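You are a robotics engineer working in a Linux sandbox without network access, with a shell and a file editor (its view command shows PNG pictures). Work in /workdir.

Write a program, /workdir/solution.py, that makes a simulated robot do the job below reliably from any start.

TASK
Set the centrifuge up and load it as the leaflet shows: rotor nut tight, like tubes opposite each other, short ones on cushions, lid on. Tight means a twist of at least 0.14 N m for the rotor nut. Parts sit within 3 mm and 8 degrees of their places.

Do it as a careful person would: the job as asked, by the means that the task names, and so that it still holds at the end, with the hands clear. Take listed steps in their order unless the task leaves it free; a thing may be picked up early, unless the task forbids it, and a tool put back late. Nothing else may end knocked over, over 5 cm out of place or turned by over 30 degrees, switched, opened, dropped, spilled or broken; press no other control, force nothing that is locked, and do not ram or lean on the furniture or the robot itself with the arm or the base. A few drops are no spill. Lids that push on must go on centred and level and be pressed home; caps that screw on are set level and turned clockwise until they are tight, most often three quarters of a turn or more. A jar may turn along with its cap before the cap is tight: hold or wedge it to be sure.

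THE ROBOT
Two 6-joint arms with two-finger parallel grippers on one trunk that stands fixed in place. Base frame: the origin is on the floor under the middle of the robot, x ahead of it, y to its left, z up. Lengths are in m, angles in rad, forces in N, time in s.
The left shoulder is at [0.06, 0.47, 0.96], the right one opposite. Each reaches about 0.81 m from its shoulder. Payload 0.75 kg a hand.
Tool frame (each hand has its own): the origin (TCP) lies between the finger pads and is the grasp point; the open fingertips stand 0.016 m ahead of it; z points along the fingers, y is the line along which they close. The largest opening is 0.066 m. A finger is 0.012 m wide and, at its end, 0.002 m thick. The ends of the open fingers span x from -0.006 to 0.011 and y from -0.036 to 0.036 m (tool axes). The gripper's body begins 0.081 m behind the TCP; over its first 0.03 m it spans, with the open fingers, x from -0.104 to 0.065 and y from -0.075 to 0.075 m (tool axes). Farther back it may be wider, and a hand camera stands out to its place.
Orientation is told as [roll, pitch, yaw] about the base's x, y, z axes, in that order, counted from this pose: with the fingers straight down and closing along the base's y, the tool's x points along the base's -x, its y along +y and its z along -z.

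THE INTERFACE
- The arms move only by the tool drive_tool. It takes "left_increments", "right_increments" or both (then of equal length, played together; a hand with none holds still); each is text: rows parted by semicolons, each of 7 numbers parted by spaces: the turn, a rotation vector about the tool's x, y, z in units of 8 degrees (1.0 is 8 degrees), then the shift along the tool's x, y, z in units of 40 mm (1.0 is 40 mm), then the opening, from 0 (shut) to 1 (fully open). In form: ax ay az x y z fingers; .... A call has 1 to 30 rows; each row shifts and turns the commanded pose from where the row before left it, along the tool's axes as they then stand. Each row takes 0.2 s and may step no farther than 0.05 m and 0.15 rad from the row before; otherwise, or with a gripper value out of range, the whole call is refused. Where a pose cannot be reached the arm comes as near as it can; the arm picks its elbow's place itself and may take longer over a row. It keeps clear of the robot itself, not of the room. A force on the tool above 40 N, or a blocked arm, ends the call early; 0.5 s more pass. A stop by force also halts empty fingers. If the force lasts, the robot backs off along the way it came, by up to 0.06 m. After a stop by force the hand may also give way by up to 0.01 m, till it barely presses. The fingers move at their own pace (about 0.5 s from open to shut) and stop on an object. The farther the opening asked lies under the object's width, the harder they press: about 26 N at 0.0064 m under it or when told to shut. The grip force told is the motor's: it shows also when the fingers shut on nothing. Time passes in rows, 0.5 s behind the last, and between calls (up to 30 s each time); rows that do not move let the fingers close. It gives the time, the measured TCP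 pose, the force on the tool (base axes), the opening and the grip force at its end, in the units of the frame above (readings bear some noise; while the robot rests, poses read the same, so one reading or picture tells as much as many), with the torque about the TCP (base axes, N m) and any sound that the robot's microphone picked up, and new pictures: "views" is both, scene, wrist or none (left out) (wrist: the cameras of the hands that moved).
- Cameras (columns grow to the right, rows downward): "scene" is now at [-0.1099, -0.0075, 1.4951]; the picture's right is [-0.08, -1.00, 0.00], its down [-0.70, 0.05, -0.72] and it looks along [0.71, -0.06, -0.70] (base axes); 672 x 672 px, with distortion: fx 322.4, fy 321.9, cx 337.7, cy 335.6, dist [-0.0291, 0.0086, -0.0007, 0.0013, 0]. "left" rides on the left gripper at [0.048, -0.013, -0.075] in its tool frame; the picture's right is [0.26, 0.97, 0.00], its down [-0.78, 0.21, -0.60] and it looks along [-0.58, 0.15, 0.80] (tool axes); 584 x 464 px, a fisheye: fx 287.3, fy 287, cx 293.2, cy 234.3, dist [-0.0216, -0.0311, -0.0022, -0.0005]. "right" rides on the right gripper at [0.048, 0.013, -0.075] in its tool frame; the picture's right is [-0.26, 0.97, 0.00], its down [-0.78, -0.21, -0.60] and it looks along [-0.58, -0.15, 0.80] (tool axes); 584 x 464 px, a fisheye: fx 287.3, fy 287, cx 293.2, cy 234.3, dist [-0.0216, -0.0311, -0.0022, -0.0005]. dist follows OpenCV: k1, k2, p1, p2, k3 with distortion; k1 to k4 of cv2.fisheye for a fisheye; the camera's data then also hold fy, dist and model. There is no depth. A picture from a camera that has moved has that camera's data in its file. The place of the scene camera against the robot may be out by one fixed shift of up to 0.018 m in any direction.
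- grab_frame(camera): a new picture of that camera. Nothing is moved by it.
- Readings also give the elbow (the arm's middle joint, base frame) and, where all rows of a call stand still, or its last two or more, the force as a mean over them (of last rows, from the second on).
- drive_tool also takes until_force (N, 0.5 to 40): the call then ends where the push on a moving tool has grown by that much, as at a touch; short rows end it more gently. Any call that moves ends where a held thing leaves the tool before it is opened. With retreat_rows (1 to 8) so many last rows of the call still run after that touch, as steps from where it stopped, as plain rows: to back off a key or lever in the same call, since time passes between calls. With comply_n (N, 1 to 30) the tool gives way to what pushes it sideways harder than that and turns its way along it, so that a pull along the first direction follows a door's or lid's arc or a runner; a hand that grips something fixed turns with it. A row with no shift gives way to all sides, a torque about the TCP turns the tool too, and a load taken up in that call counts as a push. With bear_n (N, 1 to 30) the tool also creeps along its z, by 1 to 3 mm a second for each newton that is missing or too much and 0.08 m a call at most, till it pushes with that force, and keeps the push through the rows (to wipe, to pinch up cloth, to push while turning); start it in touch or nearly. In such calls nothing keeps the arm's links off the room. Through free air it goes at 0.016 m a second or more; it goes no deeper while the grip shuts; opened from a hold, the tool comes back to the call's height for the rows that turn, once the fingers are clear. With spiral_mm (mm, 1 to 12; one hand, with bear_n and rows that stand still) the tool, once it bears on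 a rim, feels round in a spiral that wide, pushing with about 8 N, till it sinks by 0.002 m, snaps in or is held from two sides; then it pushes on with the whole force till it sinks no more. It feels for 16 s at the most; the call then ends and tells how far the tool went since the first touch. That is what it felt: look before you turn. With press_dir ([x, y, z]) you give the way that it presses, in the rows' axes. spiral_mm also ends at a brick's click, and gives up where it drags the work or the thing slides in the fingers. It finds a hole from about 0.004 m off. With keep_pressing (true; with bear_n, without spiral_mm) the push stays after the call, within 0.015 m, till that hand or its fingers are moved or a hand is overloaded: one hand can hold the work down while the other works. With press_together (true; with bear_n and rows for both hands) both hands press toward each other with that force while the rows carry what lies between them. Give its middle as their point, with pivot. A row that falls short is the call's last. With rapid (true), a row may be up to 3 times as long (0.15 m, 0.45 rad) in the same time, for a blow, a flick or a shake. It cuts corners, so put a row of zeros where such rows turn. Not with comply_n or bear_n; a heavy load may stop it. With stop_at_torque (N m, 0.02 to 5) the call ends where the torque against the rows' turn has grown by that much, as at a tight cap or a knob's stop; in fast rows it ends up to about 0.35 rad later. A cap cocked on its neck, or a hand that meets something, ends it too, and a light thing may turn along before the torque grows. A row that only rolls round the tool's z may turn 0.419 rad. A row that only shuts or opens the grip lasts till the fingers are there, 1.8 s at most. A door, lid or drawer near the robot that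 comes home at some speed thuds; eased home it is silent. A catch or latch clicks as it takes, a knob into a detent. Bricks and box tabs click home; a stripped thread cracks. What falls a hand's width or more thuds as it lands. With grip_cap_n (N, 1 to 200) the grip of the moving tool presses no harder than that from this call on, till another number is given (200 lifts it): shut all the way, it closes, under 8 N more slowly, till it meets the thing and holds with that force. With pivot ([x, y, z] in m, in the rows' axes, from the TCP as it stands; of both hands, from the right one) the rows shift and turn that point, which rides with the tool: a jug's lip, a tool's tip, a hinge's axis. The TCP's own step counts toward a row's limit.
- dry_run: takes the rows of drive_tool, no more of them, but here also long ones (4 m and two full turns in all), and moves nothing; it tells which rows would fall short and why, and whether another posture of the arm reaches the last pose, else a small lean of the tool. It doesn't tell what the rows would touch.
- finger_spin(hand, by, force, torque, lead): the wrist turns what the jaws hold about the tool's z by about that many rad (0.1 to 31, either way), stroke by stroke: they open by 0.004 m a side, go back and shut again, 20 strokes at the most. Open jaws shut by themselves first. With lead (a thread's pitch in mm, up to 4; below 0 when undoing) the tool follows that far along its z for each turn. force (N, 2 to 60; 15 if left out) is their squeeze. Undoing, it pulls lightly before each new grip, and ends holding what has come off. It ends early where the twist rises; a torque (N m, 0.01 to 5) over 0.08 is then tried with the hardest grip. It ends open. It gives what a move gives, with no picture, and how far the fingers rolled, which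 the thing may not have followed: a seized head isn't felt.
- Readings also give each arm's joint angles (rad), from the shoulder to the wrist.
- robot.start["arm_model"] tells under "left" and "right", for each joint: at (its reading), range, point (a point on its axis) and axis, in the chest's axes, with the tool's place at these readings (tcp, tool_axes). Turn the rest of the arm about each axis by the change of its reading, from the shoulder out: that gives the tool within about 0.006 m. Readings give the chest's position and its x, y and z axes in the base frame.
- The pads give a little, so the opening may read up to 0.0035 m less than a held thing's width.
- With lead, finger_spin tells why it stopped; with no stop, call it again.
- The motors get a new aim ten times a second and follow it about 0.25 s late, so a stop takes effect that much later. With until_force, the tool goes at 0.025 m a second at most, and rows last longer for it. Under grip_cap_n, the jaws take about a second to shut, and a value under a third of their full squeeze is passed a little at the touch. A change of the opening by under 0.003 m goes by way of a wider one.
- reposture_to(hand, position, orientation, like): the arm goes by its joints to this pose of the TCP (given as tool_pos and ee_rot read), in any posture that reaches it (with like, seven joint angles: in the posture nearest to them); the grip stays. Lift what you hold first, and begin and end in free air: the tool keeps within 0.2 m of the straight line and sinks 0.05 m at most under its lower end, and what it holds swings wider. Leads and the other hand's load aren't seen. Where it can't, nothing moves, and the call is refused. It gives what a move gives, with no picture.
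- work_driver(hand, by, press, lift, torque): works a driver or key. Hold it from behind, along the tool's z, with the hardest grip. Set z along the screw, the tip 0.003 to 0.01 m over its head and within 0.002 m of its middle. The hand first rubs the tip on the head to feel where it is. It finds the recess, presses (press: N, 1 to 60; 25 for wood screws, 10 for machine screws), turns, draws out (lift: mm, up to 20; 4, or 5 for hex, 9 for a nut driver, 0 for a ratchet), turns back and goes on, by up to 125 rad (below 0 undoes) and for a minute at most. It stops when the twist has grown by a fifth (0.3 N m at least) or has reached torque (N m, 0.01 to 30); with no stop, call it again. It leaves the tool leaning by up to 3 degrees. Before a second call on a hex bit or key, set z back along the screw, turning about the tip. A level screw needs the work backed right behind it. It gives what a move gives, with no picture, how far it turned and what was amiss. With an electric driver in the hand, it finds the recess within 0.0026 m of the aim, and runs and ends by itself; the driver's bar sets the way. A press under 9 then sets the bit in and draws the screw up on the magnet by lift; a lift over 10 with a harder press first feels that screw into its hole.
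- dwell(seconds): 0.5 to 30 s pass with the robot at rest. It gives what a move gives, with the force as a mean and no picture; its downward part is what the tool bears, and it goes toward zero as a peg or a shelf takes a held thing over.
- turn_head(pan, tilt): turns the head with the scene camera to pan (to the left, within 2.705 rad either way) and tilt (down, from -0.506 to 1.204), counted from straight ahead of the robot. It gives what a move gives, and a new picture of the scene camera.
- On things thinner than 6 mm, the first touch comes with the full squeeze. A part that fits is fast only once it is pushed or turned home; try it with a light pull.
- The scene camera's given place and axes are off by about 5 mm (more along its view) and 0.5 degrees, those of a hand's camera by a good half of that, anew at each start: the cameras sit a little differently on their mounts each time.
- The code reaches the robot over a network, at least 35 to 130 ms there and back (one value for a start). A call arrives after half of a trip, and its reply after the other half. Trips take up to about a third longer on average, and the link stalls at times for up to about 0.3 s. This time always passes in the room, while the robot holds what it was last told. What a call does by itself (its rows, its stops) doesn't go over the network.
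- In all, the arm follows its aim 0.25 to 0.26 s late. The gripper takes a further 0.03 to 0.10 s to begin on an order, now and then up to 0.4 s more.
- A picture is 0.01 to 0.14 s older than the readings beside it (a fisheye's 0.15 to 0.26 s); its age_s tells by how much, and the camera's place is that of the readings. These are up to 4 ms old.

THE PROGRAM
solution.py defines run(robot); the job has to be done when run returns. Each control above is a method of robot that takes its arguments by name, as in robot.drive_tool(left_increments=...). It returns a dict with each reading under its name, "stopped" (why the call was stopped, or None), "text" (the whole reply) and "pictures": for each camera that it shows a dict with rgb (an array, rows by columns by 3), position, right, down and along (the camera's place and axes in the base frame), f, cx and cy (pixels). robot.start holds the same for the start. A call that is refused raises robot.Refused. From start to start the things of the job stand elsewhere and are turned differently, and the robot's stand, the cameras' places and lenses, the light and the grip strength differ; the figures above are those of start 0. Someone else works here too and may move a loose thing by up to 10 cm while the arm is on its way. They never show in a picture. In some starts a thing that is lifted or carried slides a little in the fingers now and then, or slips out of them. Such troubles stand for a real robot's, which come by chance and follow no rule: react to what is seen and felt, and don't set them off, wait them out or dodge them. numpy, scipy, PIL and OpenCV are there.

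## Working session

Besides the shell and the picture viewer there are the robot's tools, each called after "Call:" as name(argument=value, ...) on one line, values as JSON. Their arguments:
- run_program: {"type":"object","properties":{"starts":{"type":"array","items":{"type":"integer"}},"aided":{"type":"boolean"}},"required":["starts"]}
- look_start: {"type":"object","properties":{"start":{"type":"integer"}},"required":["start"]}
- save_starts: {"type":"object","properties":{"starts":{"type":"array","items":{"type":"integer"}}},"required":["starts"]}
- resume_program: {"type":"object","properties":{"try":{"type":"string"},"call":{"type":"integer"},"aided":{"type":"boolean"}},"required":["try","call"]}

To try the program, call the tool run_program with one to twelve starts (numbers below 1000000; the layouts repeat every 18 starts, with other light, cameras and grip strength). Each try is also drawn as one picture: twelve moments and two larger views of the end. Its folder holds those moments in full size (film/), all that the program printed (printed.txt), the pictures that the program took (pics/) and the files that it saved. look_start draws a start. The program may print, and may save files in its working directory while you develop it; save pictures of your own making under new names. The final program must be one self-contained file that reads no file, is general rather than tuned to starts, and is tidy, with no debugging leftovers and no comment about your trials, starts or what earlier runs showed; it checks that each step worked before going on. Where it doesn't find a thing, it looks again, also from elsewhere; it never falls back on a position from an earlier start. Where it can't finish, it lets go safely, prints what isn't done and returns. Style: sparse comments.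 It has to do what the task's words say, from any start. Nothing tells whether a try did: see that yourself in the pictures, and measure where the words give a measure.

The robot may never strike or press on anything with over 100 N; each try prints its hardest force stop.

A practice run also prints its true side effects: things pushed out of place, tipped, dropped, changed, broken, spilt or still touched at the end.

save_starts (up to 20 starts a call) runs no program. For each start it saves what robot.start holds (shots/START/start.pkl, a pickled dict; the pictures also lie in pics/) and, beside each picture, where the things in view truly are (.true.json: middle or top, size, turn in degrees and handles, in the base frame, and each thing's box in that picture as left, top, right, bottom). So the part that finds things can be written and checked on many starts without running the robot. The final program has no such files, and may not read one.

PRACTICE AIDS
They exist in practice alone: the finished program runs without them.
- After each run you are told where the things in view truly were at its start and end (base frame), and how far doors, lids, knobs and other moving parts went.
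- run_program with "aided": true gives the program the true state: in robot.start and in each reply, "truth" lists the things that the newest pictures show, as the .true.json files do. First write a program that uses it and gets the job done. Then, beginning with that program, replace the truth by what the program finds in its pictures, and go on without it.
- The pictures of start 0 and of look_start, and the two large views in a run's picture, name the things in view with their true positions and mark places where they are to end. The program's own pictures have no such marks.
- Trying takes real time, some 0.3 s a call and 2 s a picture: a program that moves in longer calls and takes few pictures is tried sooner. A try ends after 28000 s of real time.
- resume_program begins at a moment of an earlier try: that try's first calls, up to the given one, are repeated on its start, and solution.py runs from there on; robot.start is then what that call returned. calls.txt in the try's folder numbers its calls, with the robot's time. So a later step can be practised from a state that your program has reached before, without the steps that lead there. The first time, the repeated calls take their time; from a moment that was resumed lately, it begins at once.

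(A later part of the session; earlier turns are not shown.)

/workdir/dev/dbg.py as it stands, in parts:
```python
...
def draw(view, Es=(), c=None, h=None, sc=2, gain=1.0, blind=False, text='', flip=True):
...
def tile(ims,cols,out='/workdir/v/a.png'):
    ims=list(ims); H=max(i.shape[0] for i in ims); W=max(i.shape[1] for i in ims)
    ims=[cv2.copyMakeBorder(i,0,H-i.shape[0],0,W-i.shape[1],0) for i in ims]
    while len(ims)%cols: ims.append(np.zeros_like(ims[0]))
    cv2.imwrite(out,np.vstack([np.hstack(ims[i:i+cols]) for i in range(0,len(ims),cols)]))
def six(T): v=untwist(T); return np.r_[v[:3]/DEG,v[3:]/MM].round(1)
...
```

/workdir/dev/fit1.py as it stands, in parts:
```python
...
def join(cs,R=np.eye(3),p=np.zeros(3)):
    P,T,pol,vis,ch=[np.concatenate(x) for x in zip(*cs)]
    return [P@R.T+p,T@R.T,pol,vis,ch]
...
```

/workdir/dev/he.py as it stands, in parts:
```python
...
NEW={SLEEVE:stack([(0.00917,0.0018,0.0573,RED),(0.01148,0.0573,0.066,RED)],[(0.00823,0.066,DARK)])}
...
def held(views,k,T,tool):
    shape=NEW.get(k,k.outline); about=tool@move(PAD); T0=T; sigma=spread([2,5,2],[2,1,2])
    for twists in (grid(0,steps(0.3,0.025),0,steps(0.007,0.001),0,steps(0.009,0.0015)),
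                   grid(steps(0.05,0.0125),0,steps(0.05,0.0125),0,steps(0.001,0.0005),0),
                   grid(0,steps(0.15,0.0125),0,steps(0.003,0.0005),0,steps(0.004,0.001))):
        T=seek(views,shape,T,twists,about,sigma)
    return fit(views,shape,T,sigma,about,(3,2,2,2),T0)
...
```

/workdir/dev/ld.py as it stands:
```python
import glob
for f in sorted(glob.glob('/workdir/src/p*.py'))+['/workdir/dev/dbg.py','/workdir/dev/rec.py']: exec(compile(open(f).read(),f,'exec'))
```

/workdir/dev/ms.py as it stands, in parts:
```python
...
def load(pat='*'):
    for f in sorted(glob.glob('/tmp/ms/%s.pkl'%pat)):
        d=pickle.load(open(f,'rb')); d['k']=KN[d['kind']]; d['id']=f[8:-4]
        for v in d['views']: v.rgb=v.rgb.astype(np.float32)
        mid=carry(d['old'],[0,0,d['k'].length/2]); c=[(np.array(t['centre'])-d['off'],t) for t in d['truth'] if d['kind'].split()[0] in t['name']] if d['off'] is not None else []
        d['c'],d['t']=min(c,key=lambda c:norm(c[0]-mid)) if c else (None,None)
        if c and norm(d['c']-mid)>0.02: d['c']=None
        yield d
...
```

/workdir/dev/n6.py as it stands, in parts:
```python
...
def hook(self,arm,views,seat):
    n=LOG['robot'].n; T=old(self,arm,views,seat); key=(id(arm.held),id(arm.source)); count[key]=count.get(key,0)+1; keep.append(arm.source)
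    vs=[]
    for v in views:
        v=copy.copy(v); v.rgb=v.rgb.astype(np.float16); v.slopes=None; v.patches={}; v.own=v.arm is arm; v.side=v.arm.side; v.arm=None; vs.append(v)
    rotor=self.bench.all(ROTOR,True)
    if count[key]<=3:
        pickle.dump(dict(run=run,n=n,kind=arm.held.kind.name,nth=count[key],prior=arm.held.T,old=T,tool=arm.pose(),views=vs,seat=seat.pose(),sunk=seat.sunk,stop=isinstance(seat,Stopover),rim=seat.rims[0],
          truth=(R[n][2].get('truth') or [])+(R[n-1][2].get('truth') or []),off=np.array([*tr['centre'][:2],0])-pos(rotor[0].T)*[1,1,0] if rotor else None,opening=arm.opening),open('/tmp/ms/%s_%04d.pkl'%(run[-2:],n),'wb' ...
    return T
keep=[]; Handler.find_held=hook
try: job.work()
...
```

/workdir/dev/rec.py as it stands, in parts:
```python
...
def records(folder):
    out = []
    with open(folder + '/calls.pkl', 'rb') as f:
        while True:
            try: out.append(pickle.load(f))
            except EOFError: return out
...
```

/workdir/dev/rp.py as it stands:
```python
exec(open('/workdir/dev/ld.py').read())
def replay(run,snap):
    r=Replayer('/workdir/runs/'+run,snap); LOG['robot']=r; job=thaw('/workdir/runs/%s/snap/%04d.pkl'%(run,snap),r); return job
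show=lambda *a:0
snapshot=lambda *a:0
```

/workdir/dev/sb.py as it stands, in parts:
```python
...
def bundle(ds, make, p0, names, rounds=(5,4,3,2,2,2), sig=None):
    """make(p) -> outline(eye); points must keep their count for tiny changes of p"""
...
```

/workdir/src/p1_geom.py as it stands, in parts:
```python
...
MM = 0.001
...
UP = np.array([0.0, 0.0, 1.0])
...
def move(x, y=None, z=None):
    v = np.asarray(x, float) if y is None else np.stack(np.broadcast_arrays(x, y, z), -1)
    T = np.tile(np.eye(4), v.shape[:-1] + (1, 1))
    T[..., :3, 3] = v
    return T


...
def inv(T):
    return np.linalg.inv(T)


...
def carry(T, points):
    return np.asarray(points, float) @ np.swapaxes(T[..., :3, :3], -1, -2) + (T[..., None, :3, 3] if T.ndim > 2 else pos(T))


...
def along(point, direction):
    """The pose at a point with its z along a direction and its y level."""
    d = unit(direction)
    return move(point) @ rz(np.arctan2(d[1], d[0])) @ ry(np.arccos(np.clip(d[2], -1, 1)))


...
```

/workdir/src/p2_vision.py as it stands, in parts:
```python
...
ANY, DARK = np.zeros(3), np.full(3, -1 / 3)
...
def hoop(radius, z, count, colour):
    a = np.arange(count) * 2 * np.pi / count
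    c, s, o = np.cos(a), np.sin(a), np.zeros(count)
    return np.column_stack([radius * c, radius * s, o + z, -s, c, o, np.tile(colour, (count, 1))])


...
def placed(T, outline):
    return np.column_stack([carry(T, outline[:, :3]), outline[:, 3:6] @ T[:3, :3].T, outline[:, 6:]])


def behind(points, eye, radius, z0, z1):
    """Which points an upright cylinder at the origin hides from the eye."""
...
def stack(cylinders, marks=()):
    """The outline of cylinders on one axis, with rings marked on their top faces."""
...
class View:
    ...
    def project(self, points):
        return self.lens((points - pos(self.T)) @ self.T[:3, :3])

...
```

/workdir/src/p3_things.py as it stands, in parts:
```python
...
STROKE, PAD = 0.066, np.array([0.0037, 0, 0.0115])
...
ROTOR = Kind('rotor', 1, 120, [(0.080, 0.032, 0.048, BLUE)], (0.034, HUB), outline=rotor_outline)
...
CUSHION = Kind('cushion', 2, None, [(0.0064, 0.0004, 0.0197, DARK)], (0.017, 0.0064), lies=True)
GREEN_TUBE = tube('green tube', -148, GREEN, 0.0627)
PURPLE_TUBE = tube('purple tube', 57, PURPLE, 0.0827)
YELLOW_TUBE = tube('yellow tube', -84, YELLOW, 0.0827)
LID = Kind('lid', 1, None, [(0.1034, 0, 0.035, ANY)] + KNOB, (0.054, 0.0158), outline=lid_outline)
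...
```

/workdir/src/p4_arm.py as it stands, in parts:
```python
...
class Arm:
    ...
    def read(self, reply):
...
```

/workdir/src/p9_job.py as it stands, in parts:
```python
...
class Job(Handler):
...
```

View /workdir/v/a.png

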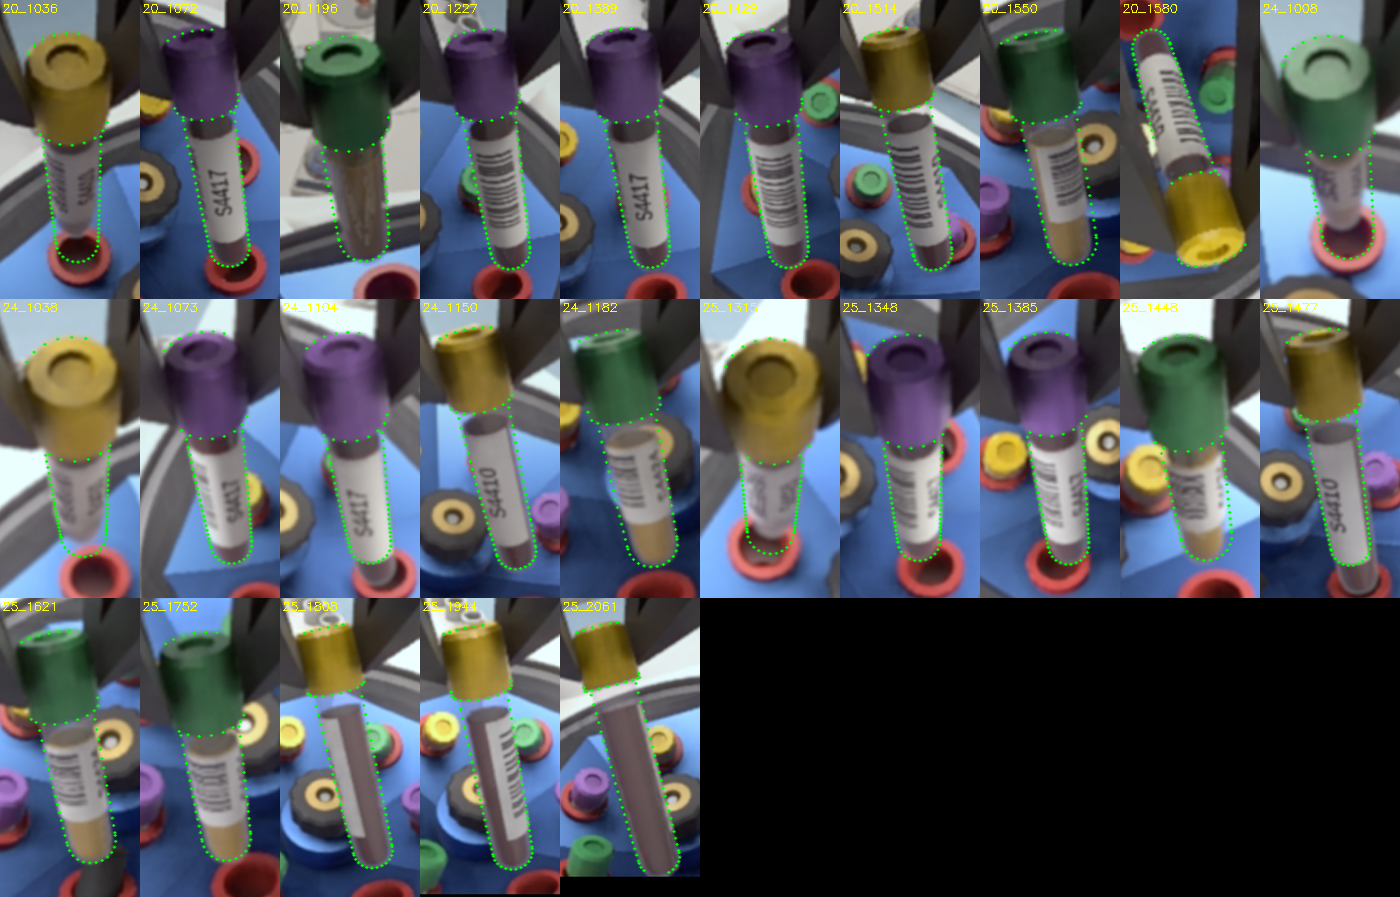

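```bash
cd /workdir; cat > /tmp/c.py <<'E'
import sys; sys.argv=sys.argv[:1]
exec(open('/workdir/dev/he.py').read())
def mk(k):
  def make(p):
    R,rt,zt,rc,hc,top=p; length=k.length
    glass,cap=(R,0.012,length-hc,ANY),(rc,length-hc,length-top,k.cylinders[1][3])
    def outline(eye):
        E,tip=stack([glass,cap])(eye),placed(along(zt*UP,eye-zt*UP),hoop(rt,0,24,ANY))
        return np.vstack([E[E[:,2]>0.012+0.1*MM],tip[(tip[:,2]<zt+1e-4)&~behind(tip,eye,*cap[:3])]])
    return outline
  return make
good='20_1227 20_1389 20_1429 20_1514 20_1550 20_1580 24_1073 24_1150 24_1182 25_1385 25_1621 25_1752 25_1808 25_1944 25_2061 20_1036 24_1038'.split()
for k in (PURPLE_TUBE,YELLOW_TUBE,GREEN_TUBE):
    ds=[d for i in good for d in load(i) if d['k'] is k]
    for d in ds: d['T0']=held(d['views'],k,d['prior'],d['tool'])[0]
    p=bundle(ds,mk(k),[0.00643,0.0062,0.0064,0.00793,0.01603,0.00053],'R rt zt rc hc top'.split(),(3,2,2,2,2))
    print([round(d['m'],2) for d in ds])
ds=[d for d in load() if d['k'] is CUSHION and d['nth']==1 and len(d['views'])==2]
for d in ds: d['T0']=d['old']
bundle(ds,lambda p:stack([(p[0],p[1],0.0197,DARK)]),[0.00643,0.0004],['r','z0'],(3,2,2,2)); print([round(d['m'],2) for d in ds],ds[0]['t'])
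E
python3 /tmp/c.py | grep -v "^3 "| uniq -w 12
```

```text
2 R 6.40 rt 5.92 zt 5.74 rc 7.82 hc 15.95 top -0.05 m 0.76
2 R 6.39 rt 5.69 zt 5.40 rc 7.71 hc 16.03 top -0.41 m 0.79
sd [0.02 0.08 0.54 0.08 0.54 0.54]
[np.float64(0.74), np.float64(0.79), np.float64(0.75), np.float64(0.86), np.float64(0.84)]
2 R 6.41 rt 6.08 zt 6.18 rc 7.93 hc 15.89 top 0.32 m 0.73
2 R 6.40 rt 6.05 zt 6.11 rc 7.93 hc 15.89 top 0.28 m 0.73
sd [0.01 0.05 0.52 0.05 0.51 0.51]
[np.float64(0.72), np.float64(0.87), np.float64(0.62), np.float64(0.79), np.float64(0.75), np.float64(0.76), np.float64(0.73), np.float64(0.55)]
2 R 6.16 rt 5.80 zt 5.56 rc 8.04 hc 15.70 top 0.08 m 0.86
2 R 6.11 rt 5.71 zt 5.41 rc 8.05 hc 15.66 top -0.02 m 0.89
2 R 6.09 rt 5.66 zt 5.26 rc 8.05 hc 15.61 top -0.10 m 0.90
2 R 6.07 rt 5.61 zt 5.18 rc 8.00 hc 15.63 top -0.18 m 0.89
sd [0.02 0.06 0.55 0.09 0.55 0.54]
[np.float64(0.86), np.float64(0.84), np.float64(0.92), np.float64(0.94)]
2 r 6.51 z0 0.73 m 0.80
2 r 6.48 z0 0.77 m 0.79
2 r 6.50 z0 0.77 m 0.79
sd [0.08 0.42]
[np.float64(0.93), np.float64(0.63), np.float64(0.8), np.float64(0.8), np.float64(0.79)] {'name': 'tube cushion', 'centre': [0.453, 0.073, 0.86], 'size': [0.013, 0.013, 0.02], 'yaw': 143.0, 'tilt': 28, 'foot_top_z': [0.847, 0.873]}
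```

```bash
cd /workdir; cat dev/tr.py | head -20; python3 - <<'E'
exec(open('/workdir/dev/ld.py').read())
for run in ('029_start20','029_start24','029_start25'):
    R=records('/workdir/runs/'+run); last=None; out=[]
    for n,r in enumerate(R):
        for t in (r[2].get('truth') or []):
            if t['name'] in('rotor',) and n>150:
                k=(t['yaw'],tuple(t['centre']),t.get('tilt'))
                if k!=last: out.append((n,*k)); last=k
    print(run,out[-14:])
E
grep -n "anchor" runs/029_start24/log.txt | awk '$2>480 && $2<600' | cut -c1-120 | head -20; sed -n 1,3p runs/029_start24/log.txt
```

```text
exec(open('/workdir/dev/ld.py').read())
run=glob.glob('/workdir/runs/'+sys.argv[1]+'*')[0]; R=records(run); names=sys.argv[2].split(','); off=int(sys.argv[3]) if len(sys.argv)>3 else 0
last={}
for i,(name,kw,r) in enumerate(R):
    for t in r.get('truth') or []:
        if any(n in t['name'] for n in names):
            key=json.dumps({k:v for k,v in t.items() if 'box' not in k})
            if key not in last: last[key]=1; print(i+off,key[:260])
029_start20 [(1313, -147.0, (0.425, 0.058, 0.815), 0), (1319, -148.0, (0.425, 0.058, 0.815), 0), (1395, -149.0, (0.425, 0.058, 0.815), 0), (1398, -147.0, (0.425, 0.058, 0.815), 0), (1435, -148.0, (0.425, 0.058, 0.815), 0), (1440, -147.0, (0.425, 0.058, 0.815), 0), (1448, -150.0, (0.425, 0.058, 0.815), 0), (1449, -151.0, (0.425, 0.058, 0.815), 0), (1452, -152.0, (0.425, 0.058, 0.815), 0), (1463, -149.0, (0.425, 0.058, 0.815), 0), (1466, -150.0, (0.425, 0.058, 0.815), 0), (1471, -149.0, (0.425, 0.058, 0.815), 0), (1476, -147.0, (0.425, 0.058, 0.815), 0), (1491, -150.0, (0.425, 0.058, 0.815), 0)]
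029_start24 [(914, 151.0, (0.433, 0.07, 0.815), 1), (915, 150.0, (0.433, 0.07, 0.815), 1), (916, 150.0, (0.432, 0.07, 0.815), 1), (918, 150.0, (0.432, 0.069, 0.815), 0), (959, 151.0, (0.432, 0.07, 0.815), 0), (963, 152.0, (0.432, 0.069, 0.815), 0), (1049, 153.0, (0.432, 0.069, 0.815), 0), (1109, 153.0, (0.432, 0.07, 0.815), 0), (1123, 153.0, (0.432, 0.07, 0.815), 1), (1126, 149.0, (0.432, 0.07, 0.815), 1), (1129, 148.0, (0.432, 0.07, 0.815), 1), (1131, 147.0, (0.432, 0.07, 0.815), 1), (1132, 148.0, (0.432, 0.07, 0.815), 1), (1133, 147.0, (0.432, 0.07, 0.815), 0)]
029_start25 [(2080, -152.0, (0.423, 0.011, 0.815), 1), (2089, -152.0, (0.423, 0.011, 0.815), 0), (2098, -152.0, (0.423, 0.011, 0.815), 1), (2102, -153.0, (0.423, 0.011, 0.815), 0), (2110, -153.0, (0.423, 0.011, 0.815), 1), (2113, -152.0, (0.423, 0.011, 0.815), 1), (2114, -153.0, (0.423, 0.011, 0.815), 0), (2115, -153.0, (0.423, 0.011, 0.815), 1), (2120, -153.0, (0.423, 0.011, 0.815), 0), (2127, -153.0, (0.423, 0.011, 0.815), 1), (2131, -153.0, (0.423, 0.011, 0.815), 0), (2142, -153.0, (0.423, 0.011, 0.815), 1), (2146, -153.0, (0.423, 0.011, 0.815), 0), (2149, -155.0, (0.422, 0.011, 0.815), 0)]
  7   32 bearing left 0.99 271 [-0.2 -4.2 -5.2 -2.9  3.8  4.9]
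  9   41 bearing left 0.98 253 [ -0.4   0.9  -4.3 -23.1   8.2  -1.5]
 12   56 bearing left 0.98 265 [-0.   0.2  0.4  0.4 -1.1  0.7]
```

```bash
cd /workdir; python3 - <<'E'
exec(open('/workdir/dev/ld.py').read())
for run in ('029_start20','029_start24','029_start25'):
    R=records('/workdir/runs/'+run); last=None; out=[]; M=None
    for n,r in enumerate(R):
        if r[0]!='grab_frame': continue
        for t in (r[2].get('truth') or []):
            if t['name']=='centrifuge': M=t['yaw']
            if t['name'] in('rotor',) and n>100 and t['centre'][2]<0.817 and t['centre'][2]>0.81:
                k=int(t['yaw'])
                if k!=last: out.append('%d:%d'%(n,k)); last=k
    print(run,M,' '.join(out))
E
grep -E "place |blocked|align|TROUBLE" runs/029_start24/log.txt | cut -c1-46 | sed -n 4,40p | paste - - -
```

```text
029_start20 -94.0 225:-154 371:-151 398:-152 427:-150 461:-149 478:-151 521:-150 524:-152 559:-155 589:-153 592:-154 650:-156 662:-158 685:-157 699:-159 701:-160 725:-162 729:-161 752:-160 778:-155 781:-156 794:-155 814:-148 817:-151 827:-150 842:-148 878:-149 897:-150 912:-151 947:-152 958:-153 990:-152 1079:-151 1091:-153 1093:-161 1101:-160 1124:-157 1138:-156 1140:-157 1162:-155 1232:-154 1235:-153 1251:-154 1262:-152 1283:-153 1286:-154 1297:-152 1300:-151 1318:-147 1319:-148 1401:-147 1461:-152 1464:-149 1482:-147 1494:-150
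029_start24 -89.0 130:151 304:153 336:152 379:150 381:152 401:149 403:150 415:149 433:147 444:145 463:144 546:145 589:146 609:147 664:151 713:154 792:151 800:150 803:151 813:152 816:151 844:150 849:151 869:150 877:151 882:152 895:151 917:150 960:151 965:152 1054:153 1132:148 1136:147
029_start25 -93.0 145:-153 321:-154 350:-153 353:-152 371:-153 384:-151 404:-152 436:-153 455:-152 457:-153 487:-158 489:-156 497:-157 515:-160 517:-157 580:-151 591:-154 593:-153 609:-154 611:-153 619:-157 621:-155 635:-157 684:-158 702:-153 713:-156 715:-157 732:-158 734:-155 741:-156 743:-157 762:-155 803:-160 805:-158 826:-153 828:-152 840:-153 855:-158 857:-155 868:-157 870:-155 891:-151 893:-152 983:-153 1005:-154 1015:-148 1061:-152 1089:-151 1104:-150 1120:-156 1123:-154 1174:-152 1191:-153 1218:-152 1243:-154 1246:-155 1257:-154 1329:-153 1365:-154 1409:-153 1458:-154 1487:-153 1514:-152 1516:-153 1534:-152 1536:-153 1549:-152 1551:-153 1564:-152 1566:-153 1626:-154 1629:-153 1642:-146 1762:-147 1787:-153 1822:-154 1825:-155 1841:-156 1855:-157 1858:-159 1902:-154 1950:-153 1979:-152 1982:-153 2024:-151 2025:-152 2071:-153 2087:-152 2103:-153 2150:-155
142  389 place rotor nut 0.0 [ 0.79  0.73  1.0	277  790 align 0.83 [-0.2 -0.1  0.1 -0.1 -0.  	286  817 place sleeve 0.0 [ 0.86  0.51  1.4  -
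319  899 place sleeve 0.1 [ 0.67  0.55  1.35  	334  933 blocked 0	368 1010 place sleeve 0.1 [ 0.93  0.73  1.02 -
379 1042 blocked 0	401 1108 blocked 1	415 1148 blocked 2
433 1211 blocked 3	444 1232 blocked 4	463 1316 blocked 5
466 1325 TROUBLE the sleeve would not go in	467 1327 place sleeve 0.0 [0.05 0.52 1.62 0.44	471 1342 place sleeve 0.1 [0.03 0.74 1.3  0.45
486 1375 TROUBLE the sleeve is not where it wa	501 1417 place sleeve 0.1 [ 0.99  0.66  1.19 -	533 1495 place sleeve 0.1 [ 0.89  0.85  0.77 -
546 1527 blocked 0	574 1589 place sleeve 0.0 [0.75 0.74 0.95 0.24	589 1637 blocked 0
614 1842 TROUBLE the sleeve is not where it wa	636 1896 place sleeve 0.1 [ 0.96  0.66  1.11 -	649 1945 blocked 0
662 2034 TROUBLE the sleeve slipped out of the	688 2109 TROUBLE the fingers missed the sleeve	708 2190 TROUBLE the fingers missed the sleeve
777 2435 TROUBLE no grip was found on the slee	788 2531 place sleeve 0.1 [ 1.01  0.73  1.07 -	801 2585 blocked 0
814 2687 blocked 1	827 2736 blocked 2	859 2873 place cushion 0.1 [ 0.92  0.74  1.14 
869 2919 blocked 0	877 2946 blocked 1	882 2971 blocked 2
895 3040 blocked 3		
```

```bash
cd /workdir; tail -qn1 runs/029*/log.txt runs/021*/log.txt; awk '$1>=286 && $1<=320' runs/029_start24/log.txt | cut -c1-150; python3 - <<'E'
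exec(open('/workdir/dev/ld.py').read())
R=records('/workdir/runs/029_start24'); 
print(' '.join('%s:%.1f'%(R[n][0][:3],R[n][2].get('clock',np.nan)-[r[2]['clock'] for r in R[:n] if 'clock' in r[2]][-1]) for n in range(278,312)))
E
```

```text
1640 5724 end: 1640 calls 342 pics, 5724 s, 5396 s waiting
1242 4253 end: 1242 calls 289 pics, 4254 s, 3909 s waiting
2160 8016 end: 2160 calls 452 pics, 8016 s, 7644 s waiting
 58 end: 58 calls 25 pics, 288 s, 166 s waiting
 56 end: 56 calls 25 pics, 252 s, 153 s waiting
 56 end: 56 calls 25 pics, 256 s, 156 s waiting
 58 end: 58 calls 25 pics, 249 s, 156 s waiting
 58 end: 58 calls 25 pics, 281 s, 167 s waiting
 57 end: 57 calls 25 pics, 272 s, 161 s waiting
 56 end: 56 calls 25 pics, 241 s, 155 s waiting
 57 end: 57 calls 25 pics, 269 s, 158 s waiting
 57 end: 57 calls 25 pics, 272 s, 158 s waiting
 60 end: 60 calls 25 pics, 283 s, 172 s waiting
286  817 place sleeve 0.0 [ 0.86  0.51  1.4  -0.15  0.88  0.12]
291  834   anchor left 0.91 242 [ 0.3  0.6 -0.4 -0.4  0.5  1. ]
291  834   anchor right 0.88 304 [ 0.2 -0.1  0.   0.4  0.5 -0.1]
291  835   slid 0.67 0.68 [ 0.1  0.   0.   0.1  0.  -0.1]
291  835   held 0.67 [72, 51] [ 1.9  5.3  0.2  0.3 -0.1  0.7] to seat [ 0.   5.2 -0.7 -4.6  0.4 80.3]
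292  838    lower [-0.   0.   0.1 -1.8  0.3 64.6] [ 4.8 -5.6 -0.4] 0
293  839    lower [-0.1 -0.2 -0.   0.7  1.  61.8] [-3.6  5.1 -0.6] 0
294  841    lower [-0.2 -0.   0.1 -0.1 -0.4 61.7] [-3.3  3.7 -0.9] 0
295  842    lower [ 0.   0.   0.   0.5  0.4 57.3] [-3.5  3.6 -0.9] 0
296  844    lower [-0.1 -0.1 -0.   2.5 -0.8 54.5] [-9.1  6.4  5.4] 2
297  846    lower [-0.3 -0.6 -0.1  5.6 -2.3 54. ] [-10.    7.1   8.9] 7
298  849    lower [-0.1 -0.1 -0.   2.1 -1.6 44.4] [-4.4  4.2  0.2] 2
299  851    lower [ 0.1  0.2 -0.   1.  -0.3 36.9] [-3.1  3.5  1.2] 0
300  853    lower [ 0.   0.2  0.1  0.6  0.4 29.1] [-2.9  3.1  0.8] 0
301  856    lower [-0.1  0.1  0.   0.2  1.1 22.1] [-3.9  3.4  1.5] 0
302  859    lower [-0.1  0.1  0.   0.1  1.1 14.4] [-3.3  3.7  1.6] 0
303  861    lower [-0.   0.1 -0.1 -0.2  0.8  7.3] [-2.8  3.6  1.2] 0
305  865   anchor left 0.85 142 [ 0.2  1.9 -1.  -2.6 -0.8  1.4]
305  865   anchor right 0.86 199 [ 0.1  0.  -0.1 -0.3  0.   0. ]
305  866   slid 0.71 0.71 [-0.7  0.3 -0.  -0.  -0.   0.1]
305  866   held 0.71 [35, 6] [-1.   1.3 -0.  -0.1  0.2 -0.2] to seat [ 0.2  0.8 -2.  -0.6  0.1  9.2]
310  876   anchor left 0.93 208 [ 0.1 -0.6 -0.   1.9  2.5 -2.3]
310  876   anchor right 0.8 284 [-0.   0.  -0.  -0.1  0.1  0. ]
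310  876   after 0.87 [56, 56] [ 0.4  0.1 -0.  -0.2  0.4  2. ] [-0.09 -0.11  1.96]
310  876 snapshot 876
310  879 options sleeve [0.32 0.47 0.74] [(np.float64(0.1), 'l', 'sleeve', [0.426, -0.009, 0.778])]
312  887 far sleeve left 0.93 0.94 61 [ -0.1  -0.   -0.3 319.6 468.8 745.1] [-1.7 -1.3  1.7]
312  888   grip 0.1 [  0.  175.   -0.   -1.7   0.   73.3] [-0.04  0.12  2.34  0.11  0.73  0.  ]
314  892   near 0.76 84 [ 0.3 -1.  -0.8] [ -0.4   0.2  -0.3 319.9 467.8 744.3]
314  892    settle [  0.1   0.1  -0.5   2.8  -0.4 -29.2] [0.5 0.7 1.7]
315  893    settle [ -0.1   0.2   0.2   1.8   0.5 -17.6] [-0.2  0.3  1.8]
316  894    settle [-0.1  0.2  0.3  1.1  0.2 -5.8] [ 1.2 -0.1  3. ]
317  895    settle [-0.   0.3  0.1  1.1 -0.1  0.2] [ 0.5 -1.5  2.7]
318  896   shut 22.0 [-0.   0.  -0.1 -0.2 -0.1 -1.1]
319  899 place sleeve 0.1 [ 0.67  0.55  1.35  0.55  0.98 -0.52]
dri:8.6 gra:nan dri:3.2 gra:nan rep:1.1 rep:0.8 rep:0.8 dri:1.2 dri:2.8 dri:3.0 dri:3.8 dri:1.2 gra:nan gra:nan dri:2.3 rep:0.8 rep:0.8 rep:0.8 rep:0.8 rep:0.7 rep:0.8 rep:0.8 rep:0.8 rep:0.8 rep:0.8 rep:0.7 gra:nan gra:nan rep:1.6 dri:1.0 dri:1.4 gra:nan gra:nan dri:7.3
```

```bash
cd /workdir; sed -i "s#glob.glob('/workdir/src/p\*.py')#glob.glob('/workdir/'+os.environ.get('SRC','src')+'/p*.py')#; s#^import glob#import glob, os#" dev/ld.py; for r in 20 24 25; do s=$(ls runs/029_start$r/snap | sed -n 2p); echo $s; done; cat > /tmp/n7.py <<'E'
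s=open('/workdir/dev/n6.py').read().replace("keep=[];","keep=[]; Job.tighten=lambda *a: sys.exit();").replace("/tmp/ms/%s_","/tmp/ms/e%s_")
exec(s)
E
for r in 20 24 25; do s=$(ls runs/029_start$r/snap | sed -n 2p); python3 /tmp/n7.py 029_start$r $((10#${s%.pkl})); done; ls /tmp/ms | grep ^e | tr '\n' ' '; grep -E "place cush|TROUBLE|blocked|snapshot|held" runs/029_start25/log.txt | awk '$1>1225 && $1<1310' | cut -c1-150; python3 dev/tr.py 029_start25 cushion | awk '$1>1230' | cut -c1-150 | head -30
```

```text
0114.pkl
0096.pkl
0083.pkl
ended (116, 'grab_frame') 116
e24_0109.pkl e24_0126.pkl e24_0147.pkl e24_0156.pkl e25_0097.pkl e25_0113.pkl e25_0132.pkl e25_0146.pkl e25_0167.pkl e25_0178.pkl 1233 4334 place cushion 0.7 [ 1.02  0.89  0.85 -0.46  1.33 -1.06]
1238 4354   held 0.80 [15, 0] [-0.3 -1.2  0.   0.1  0.1 -0.1] to seat [  1.7  -0.5 118.8  -4.3   1.2  89.4]
1244 4370   held 0.53 [17, 0] [-0.9  4.5  0.1  0.6  0.  -1.1] to seat [ -3.3   5.1 121.5   2.5   1.1  64.2]
1244 4370 blocked 0
1247 4381   held 0.80 [15, 0] [ 0.4 -4.5 -0.  -0.6 -0.2  0.8] to seat [  0.4   0.2 122.1   1.6   3.1  75.1]
1258 4403   held 0.33 [5, 0] [ 0.  -0.4 -0.  -0.1  0.3 -0.1] to seat [  0.7  -0.2 119.8   0.   -0.1  53.6]
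1263 4421 snapshot 4422
1274 4444 place cushion 2.6 [0.82 0.96 0.69 0.38 1.5  0.75]
1279 4457   held 0.90 [15, 14] [-0.2 -1.7  0.  -0.2  0.3 -1. ] to seat [-1.2 -1.4 15.1 -0.6 -4.8 88.8]
1285 4475   held 0.33 [6, 0] [ 0.1 -5.4  0.  -4.4 -0.1 -2.3] to seat [-1.  -5.7 15.2  7.   0.1 57.9]
1285 4475 blocked 0
1288 4486   held 0.49 [23, 22] [ 1.6 16.4 -0.3  7.  -0.7  8.8] to seat [-0.2 10.5 15.7 -1.6  0.7 62.2]
1295 4498   held 0.53 [9, 5] [-0.3 13.1  0.1 -0.2  1.   2.6] to seat [ 2.1 12.7 15.3 -3.9  0.9 51.9]
1300 4510 snapshot 4511
1232 {"name": "tube cushion", "centre": [0.647, 0.379, 0.75], "size": [0.013, 0.013, 0.02], "yaw": 141.0, "tilt": 0, "foot_top_z": [0.74, 0.761]}
1233 {"name": "tube cushion", "centre": [0.646, 0.38, 0.885], "size": [0.013, 0.013, 0.02], "yaw": 141.0, "tilt": 1, "foot_top_z": [0.875, 0.895]}
1234 {"name": "tube cushion", "centre": [0.646, 0.38, 0.887], "size": [0.013, 0.013, 0.02], "yaw": 141.0, "tilt": 1, "foot_top_z": [0.877, 0.897]}
1235 {"name": "tube cushion", "centre": [0.45, 0.024, 0.888], "size": [0.013, 0.013, 0.02], "yaw": 34.0, "tilt": 31, "foot_top_z": [0.876, 0.901]}
1236 {"name": "tube cushion", "centre": [0.451, 0.022, 0.866], "size": [0.013, 0.013, 0.02], "yaw": 34.0, "tilt": 31, "foot_top_z": [0.854, 0.879]}
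1239 {"name": "tube cushion", "centre": [0.459, 0.029, 0.853], "size": [0.013, 0.013, 0.02], "yaw": 35.0, "tilt": 32, "foot_top_z": [0.841, 0.865]}
1240 {"name": "tube cushion", "centre": [0.457, 0.033, 0.842], "size": [0.013, 0.013, 0.02], "yaw": 35.0, "tilt": 32, "foot_top_z": [0.83, 0.854]}
1241 {"name": "tube cushion", "centre": [0.458, 0.031, 0.841], "size": [0.013, 0.013, 0.02], "yaw": 35.0, "tilt": 32, "foot_top_z": [0.829, 0.854]}
1242 {"name": "tube cushion", "centre": [0.458, 0.03, 0.841], "size": [0.013, 0.013, 0.02], "yaw": 35.0, "tilt": 32, "foot_top_z": [0.829, 0.854]}
1244 {"name": "tube cushion", "centre": [0.458, 0.029, 0.841], "size": [0.013, 0.013, 0.02], "yaw": 35.0, "tilt": 32, "foot_top_z": [0.829, 0.854]}
1245 {"name": "tube cushion", "centre": [0.452, 0.026, 0.853], "size": [0.013, 0.013, 0.02], "yaw": 35.0, "tilt": 32, "foot_top_z": [0.841, 0.865]}
1248 {"name": "tube cushion", "centre": [0.456, 0.029, 0.852], "size": [0.013, 0.013, 0.02], "yaw": 33.0, "tilt": 32, "foot_top_z": [0.84, 0.864]}
1249 {"name": "tube cushion", "centre": [0.458, 0.029, 0.847], "size": [0.013, 0.013, 0.02], "yaw": 33.0, "tilt": 32, "foot_top_z": [0.835, 0.859]}
1250 {"name": "tube cushion", "centre": [0.458, 0.028, 0.845], "size": [0.013, 0.013, 0.02], "yaw": 33.0, "tilt": 32, "foot_top_z": [0.833, 0.857]}
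1252 {"name": "tube cushion", "centre": [0.458, 0.028, 0.845], "size": [0.013, 0.013, 0.02], "yaw": 33.0, "tilt": 32, "foot_top_z": [0.833, 0.858]}
1253 {"name": "tube cushion", "centre": [0.459, 0.029, 0.846], "size": [0.013, 0.013, 0.02], "yaw": 33.0, "tilt": 32, "foot_top_z": [0.833, 0.858]}
1254 {"name": "tube cushion", "centre": [0.462, 0.03, 0.845], "size": [0.013, 0.013, 0.02], "yaw": 33.0, "tilt": 32, "foot_top_z": [0.833, 0.857]}
1255 {"name": "tube cushion", "centre": [0.463, 0.031, 0.839], "size": [0.013, 0.013, 0.02], "yaw": 33.0, "tilt": 32, "foot_top_z": [0.827, 0.852]}
1256 {"name": "tube cushion", "centre": [0.465, 0.032, 0.836], "size": [0.013, 0.013, 0.02], "yaw": 33.0, "tilt": 32, "foot_top_z": [0.823, 0.848]}
1257 {"name": "tube cushion", "centre": [0.465, 0.032, 0.835], "size": [0.013, 0.013, 0.02], "yaw": 33.0, "tilt": 32, "foot_top_z": [0.823, 0.848]}
1259 {"name": "tube cushion", "centre": [0.465, 0.032, 0.835], "size": [0.013, 0.013, 0.02], "yaw": 33.0, "tilt": 32, "foot_top_z": [0.823, 0.847]}
1260 {"name": "tube cushion", "centre": [0.489, 0.043, 0.788], "size": [0.013, 0.013, 0.02], "yaw": 43.0, "tilt": 30, "foot_top_z": [0.776, 0.801]}
1273 {"name": "tube cushion", "centre": [0.633, 0.297, 0.751], "size": [0.013, 0.013, 0.02], "yaw": -48.0, "tilt": 0, "foot_top_z": [0.741, 0.761]}
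1274 {"name": "tube cushion", "centre": [0.633, 0.297, 0.887], "size": [0.013, 0.013, 0.02], "yaw": -48.0, "tilt": 0, "foot_top_z": [0.876, 0.897]}
1275 {"name": "tube cushion", "centre": [0.633, 0.297, 0.888], "size": [0.013, 0.013, 0.02], "yaw": -48.0, "tilt": 0, "foot_top_z": [0.878, 0.898]}
1276 {"name": "tube cushion", "centre": [0.393, -0.005, 0.895], "size": [0.013, 0.013, 0.02], "yaw": -34.0, "tilt": 32, "foot_top_z": [0.882, 0.909]}
1277 {"name": "tube cushion", "centre": [0.394, -0.007, 0.866], "size": [0.013, 0.013, 0.02], "yaw": -34.0, "tilt": 32, "foot_top_z": [0.853, 0.879]}
1280 {"name": "tube cushion", "centre": [0.389, -0.007, 0.851], "size": [0.013, 0.013, 0.02], "yaw": -35.0, "tilt": 33, "foot_top_z": [0.837, 0.864]}
1281 {"name": "tube cushion", "centre": [0.384, -0.006, 0.842], "size": [0.013, 0.013, 0.02], "yaw": -41.0, "tilt": 33, "foot_top_z": [0.829, 0.855]}
1282 {"name": "tube cushion", "centre": [0.381, -0.008, 0.837], "size": [0.013, 0.013, 0.02], "yaw": -42.0, "tilt": 33, "foot_top_z": [0.824, 0.851]}Exception ignored on flushing sys.stdout:
BrokenPipeError: [Errno 32] Broken pipe
```

```bash
cd /workdir; awk '$1>=655 && $1<=790' runs/029_start24/log.txt | grep -v -E "lower|anchor|slid " | cut -c1-170 | head -70
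```

```text
660 2033 TEXT left stopped in row 1 (left hand): the held thing left the tool; the commanded pose is now the measured one ['the left tool went since the first touch: [-0.
662 2034 TROUBLE the sleeve slipped out of the fingers
680 2074 hunted sleeve 9 [-103.8   49.1   91.9  436.2   20.4  842.8] (np.float64(1.1891773793437894), np.float64(0.37142857142857144))
680 2081 options sleeve [0.44 0.02 0.84] [(np.float64(31.9), 'l', 'sleeve', [0.356, 0.031, 0.778]), (np.float64(34.9), 'l', 'sleeve', [0.35, 0.38, 0.744]), (inf, None, 's
682 2092 far sleeve left 0.45 0.56 92 [-115.6   47.9   88.8  434.3   25.8  847.9] [-1.9  5.3  5.1]
682 2093   grip 7.1 [147.4  -0.  103.2 -52.3   0.   36. ] [ 0.87  0.43  1.87 -0.17  0.22  0.39]
684 2100   near 0.52 104 [0.6 0.  0. ] [-118.1   46.6   89.2  434.9   25.8  847.9]
684 2100    settle [  0.3  -0.    0.2 -17.5   0.1 -24. ] [ 1.2 -1.5  1.1]
685 2101    settle [  0.3   0.1   0.1  -9.8   0.5 -14.5] [ 1.1 -0.9  2.1]
686 2102    settle [-0.1  0.1  0.3 -3.  -0.1 -4.6] [ 0.9 -0.9  1.9]
687 2104    settle [-0.   0.  -0.1 -0.7  0.8 -0.6] [-0.7 -0.3  3.8]
688 2109   shut 0.0 [ 0.   0.2  0.3 -1.3 -1.7 -0.8]
688 2109 TROUBLE the fingers missed the sleeve
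692 2118 hunted sleeve 1 [-91.9  50.9  92.3 434.5  11.  839.2] (np.float64(0.5142822012837873), np.float64(0.47191011235955055))
692 2129 options sleeve [0.43 0.01 0.84] [(np.float64(29.3), 'r', 'sleeve', [0.356, 0.031, 0.778]), (np.float64(32.4), 'r', 'sleeve', [0.332, -0.023, 0.841]), (inf, None,
695 2146 far sleeve right 0.36 0.56 104 [-109.9   29.1  111.2  443.9   20.7  839. ] [ 9.4  9.7 -0.2]
695 2146   grip 26.9 [ -16.3 -124.1    8.5   54.5    0.    47.1] [ 1.24  1.01  0.79 -0.72  1.23 -1.15]
697 2152 far sleeve right 0.57 0.77 86 [-107.8   46.8   92.7  437.    13.6  842.8] [-6.9 -7.1  3.9]
697 2152   grip 37.6 [ -27.4 -102.3   21.    62.1    2.    30.7] [ 1.22  0.91  0.99 -0.75  0.99 -0.79]
699 2157   near 0.42 65 [-1.9 -0.2  3.7] [-113.    53.4   83.4  435.1   13.4  846.5]
699 2157    settle [  0.1  -0.1  -0.1  10.6 -13.  -28.1] [0.6 2.4 1.6]
700 2159    settle [ -0.3   0.1  -0.3   7.8  -9.2 -16.4] [-2.8 -7.8  0.8]
701 2160    settle [  0.3   0.1   0.3   4.3  -7.6 -10. ] [-2.   0.5  3.8]
702 2164    settle [ 1.1  0.4  0.5  4.  -7.8 -9.1] [-6.1 -2.6 15.8]
703 2169    settle [ 1.   0.2  0.6  3.9 -7.7 -9.1] [-8.  -6.6 18.1]
704 2173    settle [ 0.9 -0.1  0.6  4.  -8.1 -9.1] [-10.1 -12.2  17.5]
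705 2177    settle [ 0.9 -0.1  0.7  3.8 -7.9 -9. ] [ -9.8 -13.8  20.7]
706 2181    settle [ 0.9 -0.1  0.7  3.7 -7.9 -9. ] [ -9.3 -10.5  22.7]
708 2190   shut 0.1 [-0.6  0.8  0.8  4.7  2.1  3.1]
708 2190 TROUBLE the fingers missed the sleeve
771 2386 hunted sleeve 30 [ 15.3  78.  -17.5 398.8  51.4 832.1] (np.float64(1.578305536270828), np.float64(0.6416184971098265))
771 2394 options sleeve [0.4  0.05 0.83] [(np.float64(15.2), 'r', 'sleeve', [0.356, 0.031, 0.778]), (np.float64(16.2), 'r', 'sleeve', [0.332, -0.023, 0.841]), (inf, None,
773 2413 far sleeve right 0.71 0.00 84 [ 13.2  77.5 -15.  399.2  51.7 831.7] [ 0.4  0.3 -0.4]
773 2413   grip 12.3 [ 13.1 -99.4 -11.   64.8   0.   22.3] [0.89 1.02 0.62 0.03 1.2  1.13]
775 2424 far sleeve right 0.58 0.00 84 [ 12.9  75.6 -15.2 399.   51.4 830.1] [-0.2 -0.3 -1.6]
775 2424   grip 8.1 [134.8  17.8 103.5 -56.2  -0.   27.5] [ 0.89  1.02  0.62  0.09  1.23 -2.04]
777 2434 far sleeve right 0.68 0.00 104 [ 13.3  77.1 -15.2 399.4  51.5 831.8] [0.4 0.1 1.7]
777 2435   grip 11.9 [ 13.1 -99.4 -11.   64.8  -0.   22.3] [0.89 1.02 0.63 0.03 1.19 1.13]
777 2435 TROUBLE no grip was found on the sleeve
777 2447 options sleeve [0.4  0.05 0.83] [(np.float64(11.9), 'r', 'sleeve', [0.356, 0.031, 0.778]), (np.float64(19.2), 'r', 'sleeve', [0.332, -0.023, 0.841]), (inf, None,
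779 2469 far sleeve right 0.66 0.00 88 [ 13.   75.7 -15.2 399.5  52.3 832. ] [0.1 0.8 0.2]
779 2470   grip 9.1 [  31.3 -116.8  -18.1   57.4    0.    42.5] [0.76 1.03 0.69 0.5  1.17 0.71]
781 2477   near 0.45 87 [-0.3 -1.  -2. ] [ 12.8  76.1 -14.9 399.2  51.3 830. ]
781 2477    settle [ 0.7  1.1  1.1  6.4  4.3 -8. ] [1.5 2.3 1.6]
782 2482    settle [-0.5  0.5  0.7  1.2  2.7  2.3] [2.  2.9 7.6]
783 2491    settle [-0.2  0.2 -0.   1.8  2.3  2.8] [5.5 8.9 3.5]
784 2498    settle [ 0.   0.3 -0.2  3.2  1.1  2.5] [ 6.1 10.7  3.2]
785 2505    settle [ 0.   0.3 -0.3  3.6  0.8  2.3] [-2.7  0.7 -0.2]
786 2512    settle [ 0.   0.2 -0.1  0.6  0.4 -0.2] [-3.3 -1.4  4.6]
787 2521   shut 22.2 [-0.1 -0.3 -0.1  0.8  1.9 -1.6]
788 2531 place sleeve 0.1 [ 1.01  0.73  1.07 -0.07  0.75  0.27]
```

```bash
cd /workdir; cat > /tmp/b.py <<'E'
import sys; sys.argv=sys.argv[:1]
exec(open('/workdir/dev/he.py').read())
ims=[]
NEW[CUSHION]=stack([(0.0065,0.0007,0.0197,DARK)])
for d in load():
    if 'cush' in d['kind'] and d['nth']<=2:
        v=[v for v in d['views'] if v.own][0]
        T,m=held(d['views'],CUSHION,d['prior'],d['tool']) if d['nth']==1 else (d['prior'],0)
        E=v.outline(NEW[CUSHION],T); c=v.project(carry(T,[0,0,0.008]))
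        ims.append(draw(v,[E],c=c.astype(int),h=55,sc=2.1,gain=1.6,text=d['id']+' %d'%d['nth'],blind=False))
        if d['nth']==1: print(d['id'],'%.2f'%m,six(inv(d['tool']@move(PAD))@T@inv(d['prior'])@d['tool']@move(PAD)),((d['c']-carry(T,[0,0,0.01]))/MM).round(1))
    if d['id'][0]=='e' and d['nth']==1:
        T,m=held(d['views'],d['k'],d['old'] if d['k'] is ROTOR else d['prior'],d['tool']); print(d['id'],d['kind'],len(d['views']),'%.2f'%m,'new-old',six(inv(d['old'])@T),'old-prior',six(inv(d['prior'])@d['old']))
    if d['k'] is LID: T,m=held(d['views'],d['k'],d['prior'],d['tool']); print(d['id'],d['kind'],len(d['views']),'%.2f'%m,'new-old',six(inv(d['old'])@T),'old-prior',six(inv(d['prior'])@d['old']))
tile(ims[:18],6)
E
python3 /tmp/b.py
```

```text
20_0979 0.93 [-1.  -2.1 -0.   1.  -0.2  0.9] [ 1.8 -0.2 -2.3]
20_1009 0.44 [-0.   9.8  0.  -1.3 -0.2 -3.9] [-1.6 -0.6 -4.3]
20_1612 lid 2 0.40 new-old [-4.4 -3.   0.   2.5 -3.6  0.5] old-prior [-0.5 -0.4  0.   0.6 -1.1  0.8]
20_1622 lid 2 0.53 new-old [-1.7 -0.1 -0.  -0.1 -1.4  0.1] old-prior [-1.1 -0.2 -0.  -0.1 -0.3  0.9]
24_0863 0.80 [-0.3 -1.6 -0.   0.1  0.2  0.3] [ 0.2 -0.7 -0.6]
24_0954 0.73 [-0.6  1.1  0.   0.4  0.5 -0.3] [-0.3 -0.8  2.1]
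24_0984 0.68 [-0.2  2.5  0.5  1.7  0.4 -0. ] [-1.8 -2.4 -0.7]
24_1215 lid 2 0.39 new-old [-3.3 -0.9 -0.   1.  -3.7 -0.7] old-prior [-0.4  0.1  0.  -0.9  0.7 -0.1]
24_1225 lid 2 0.48 new-old [-2.9 -1.8 -0.   1.7 -2.7 -0.3] old-prior [ 1.3  1.1  0.  -0.9  0.7  0. ]
25_1238 0.80 [-0.5 -1.3  0.   0.1  0.1  0. ] [ 0.9  1.3 -1.2]
25_1279 0.79 [-0.5 -1.9  0.1 -0.3  0.3 -0.7] [ 0.1 -1.1 -0.7]
e24_0109 rotor 1 0.82 new-old [-0. -0.  0. -0. -0. -0.] old-prior [-0.  -0.1  0.2  0.2  0.3 -3.9]
e24_0147 rotor nut 2 0.68 new-old [-0.1 -0.6  0.   0.2 -0.1 -0.2] old-prior [ 1.5 -1.4 -0.   0.4  0.7  0.3]
e25_0097 damper ring 2 0.89 new-old [ 0.2 -0.   0.   0.   0.  -0. ] old-prior [ 0.6 -0.8  0.   0.1  0.3  0. ]
e25_0132 rotor 1 0.89 new-old [ 0. -0.  0.  0.  0. -0.] old-prior [ 0.4  0.3 -0.1 -0.   0.5 -0.1]
e25_0167 rotor nut 2 0.66 new-old [ 0.3 -0.2 -0.   0.1  0.1 -0.1] old-prior [-1.   1.7  0.  -2.2 -0.5  1.1]
```

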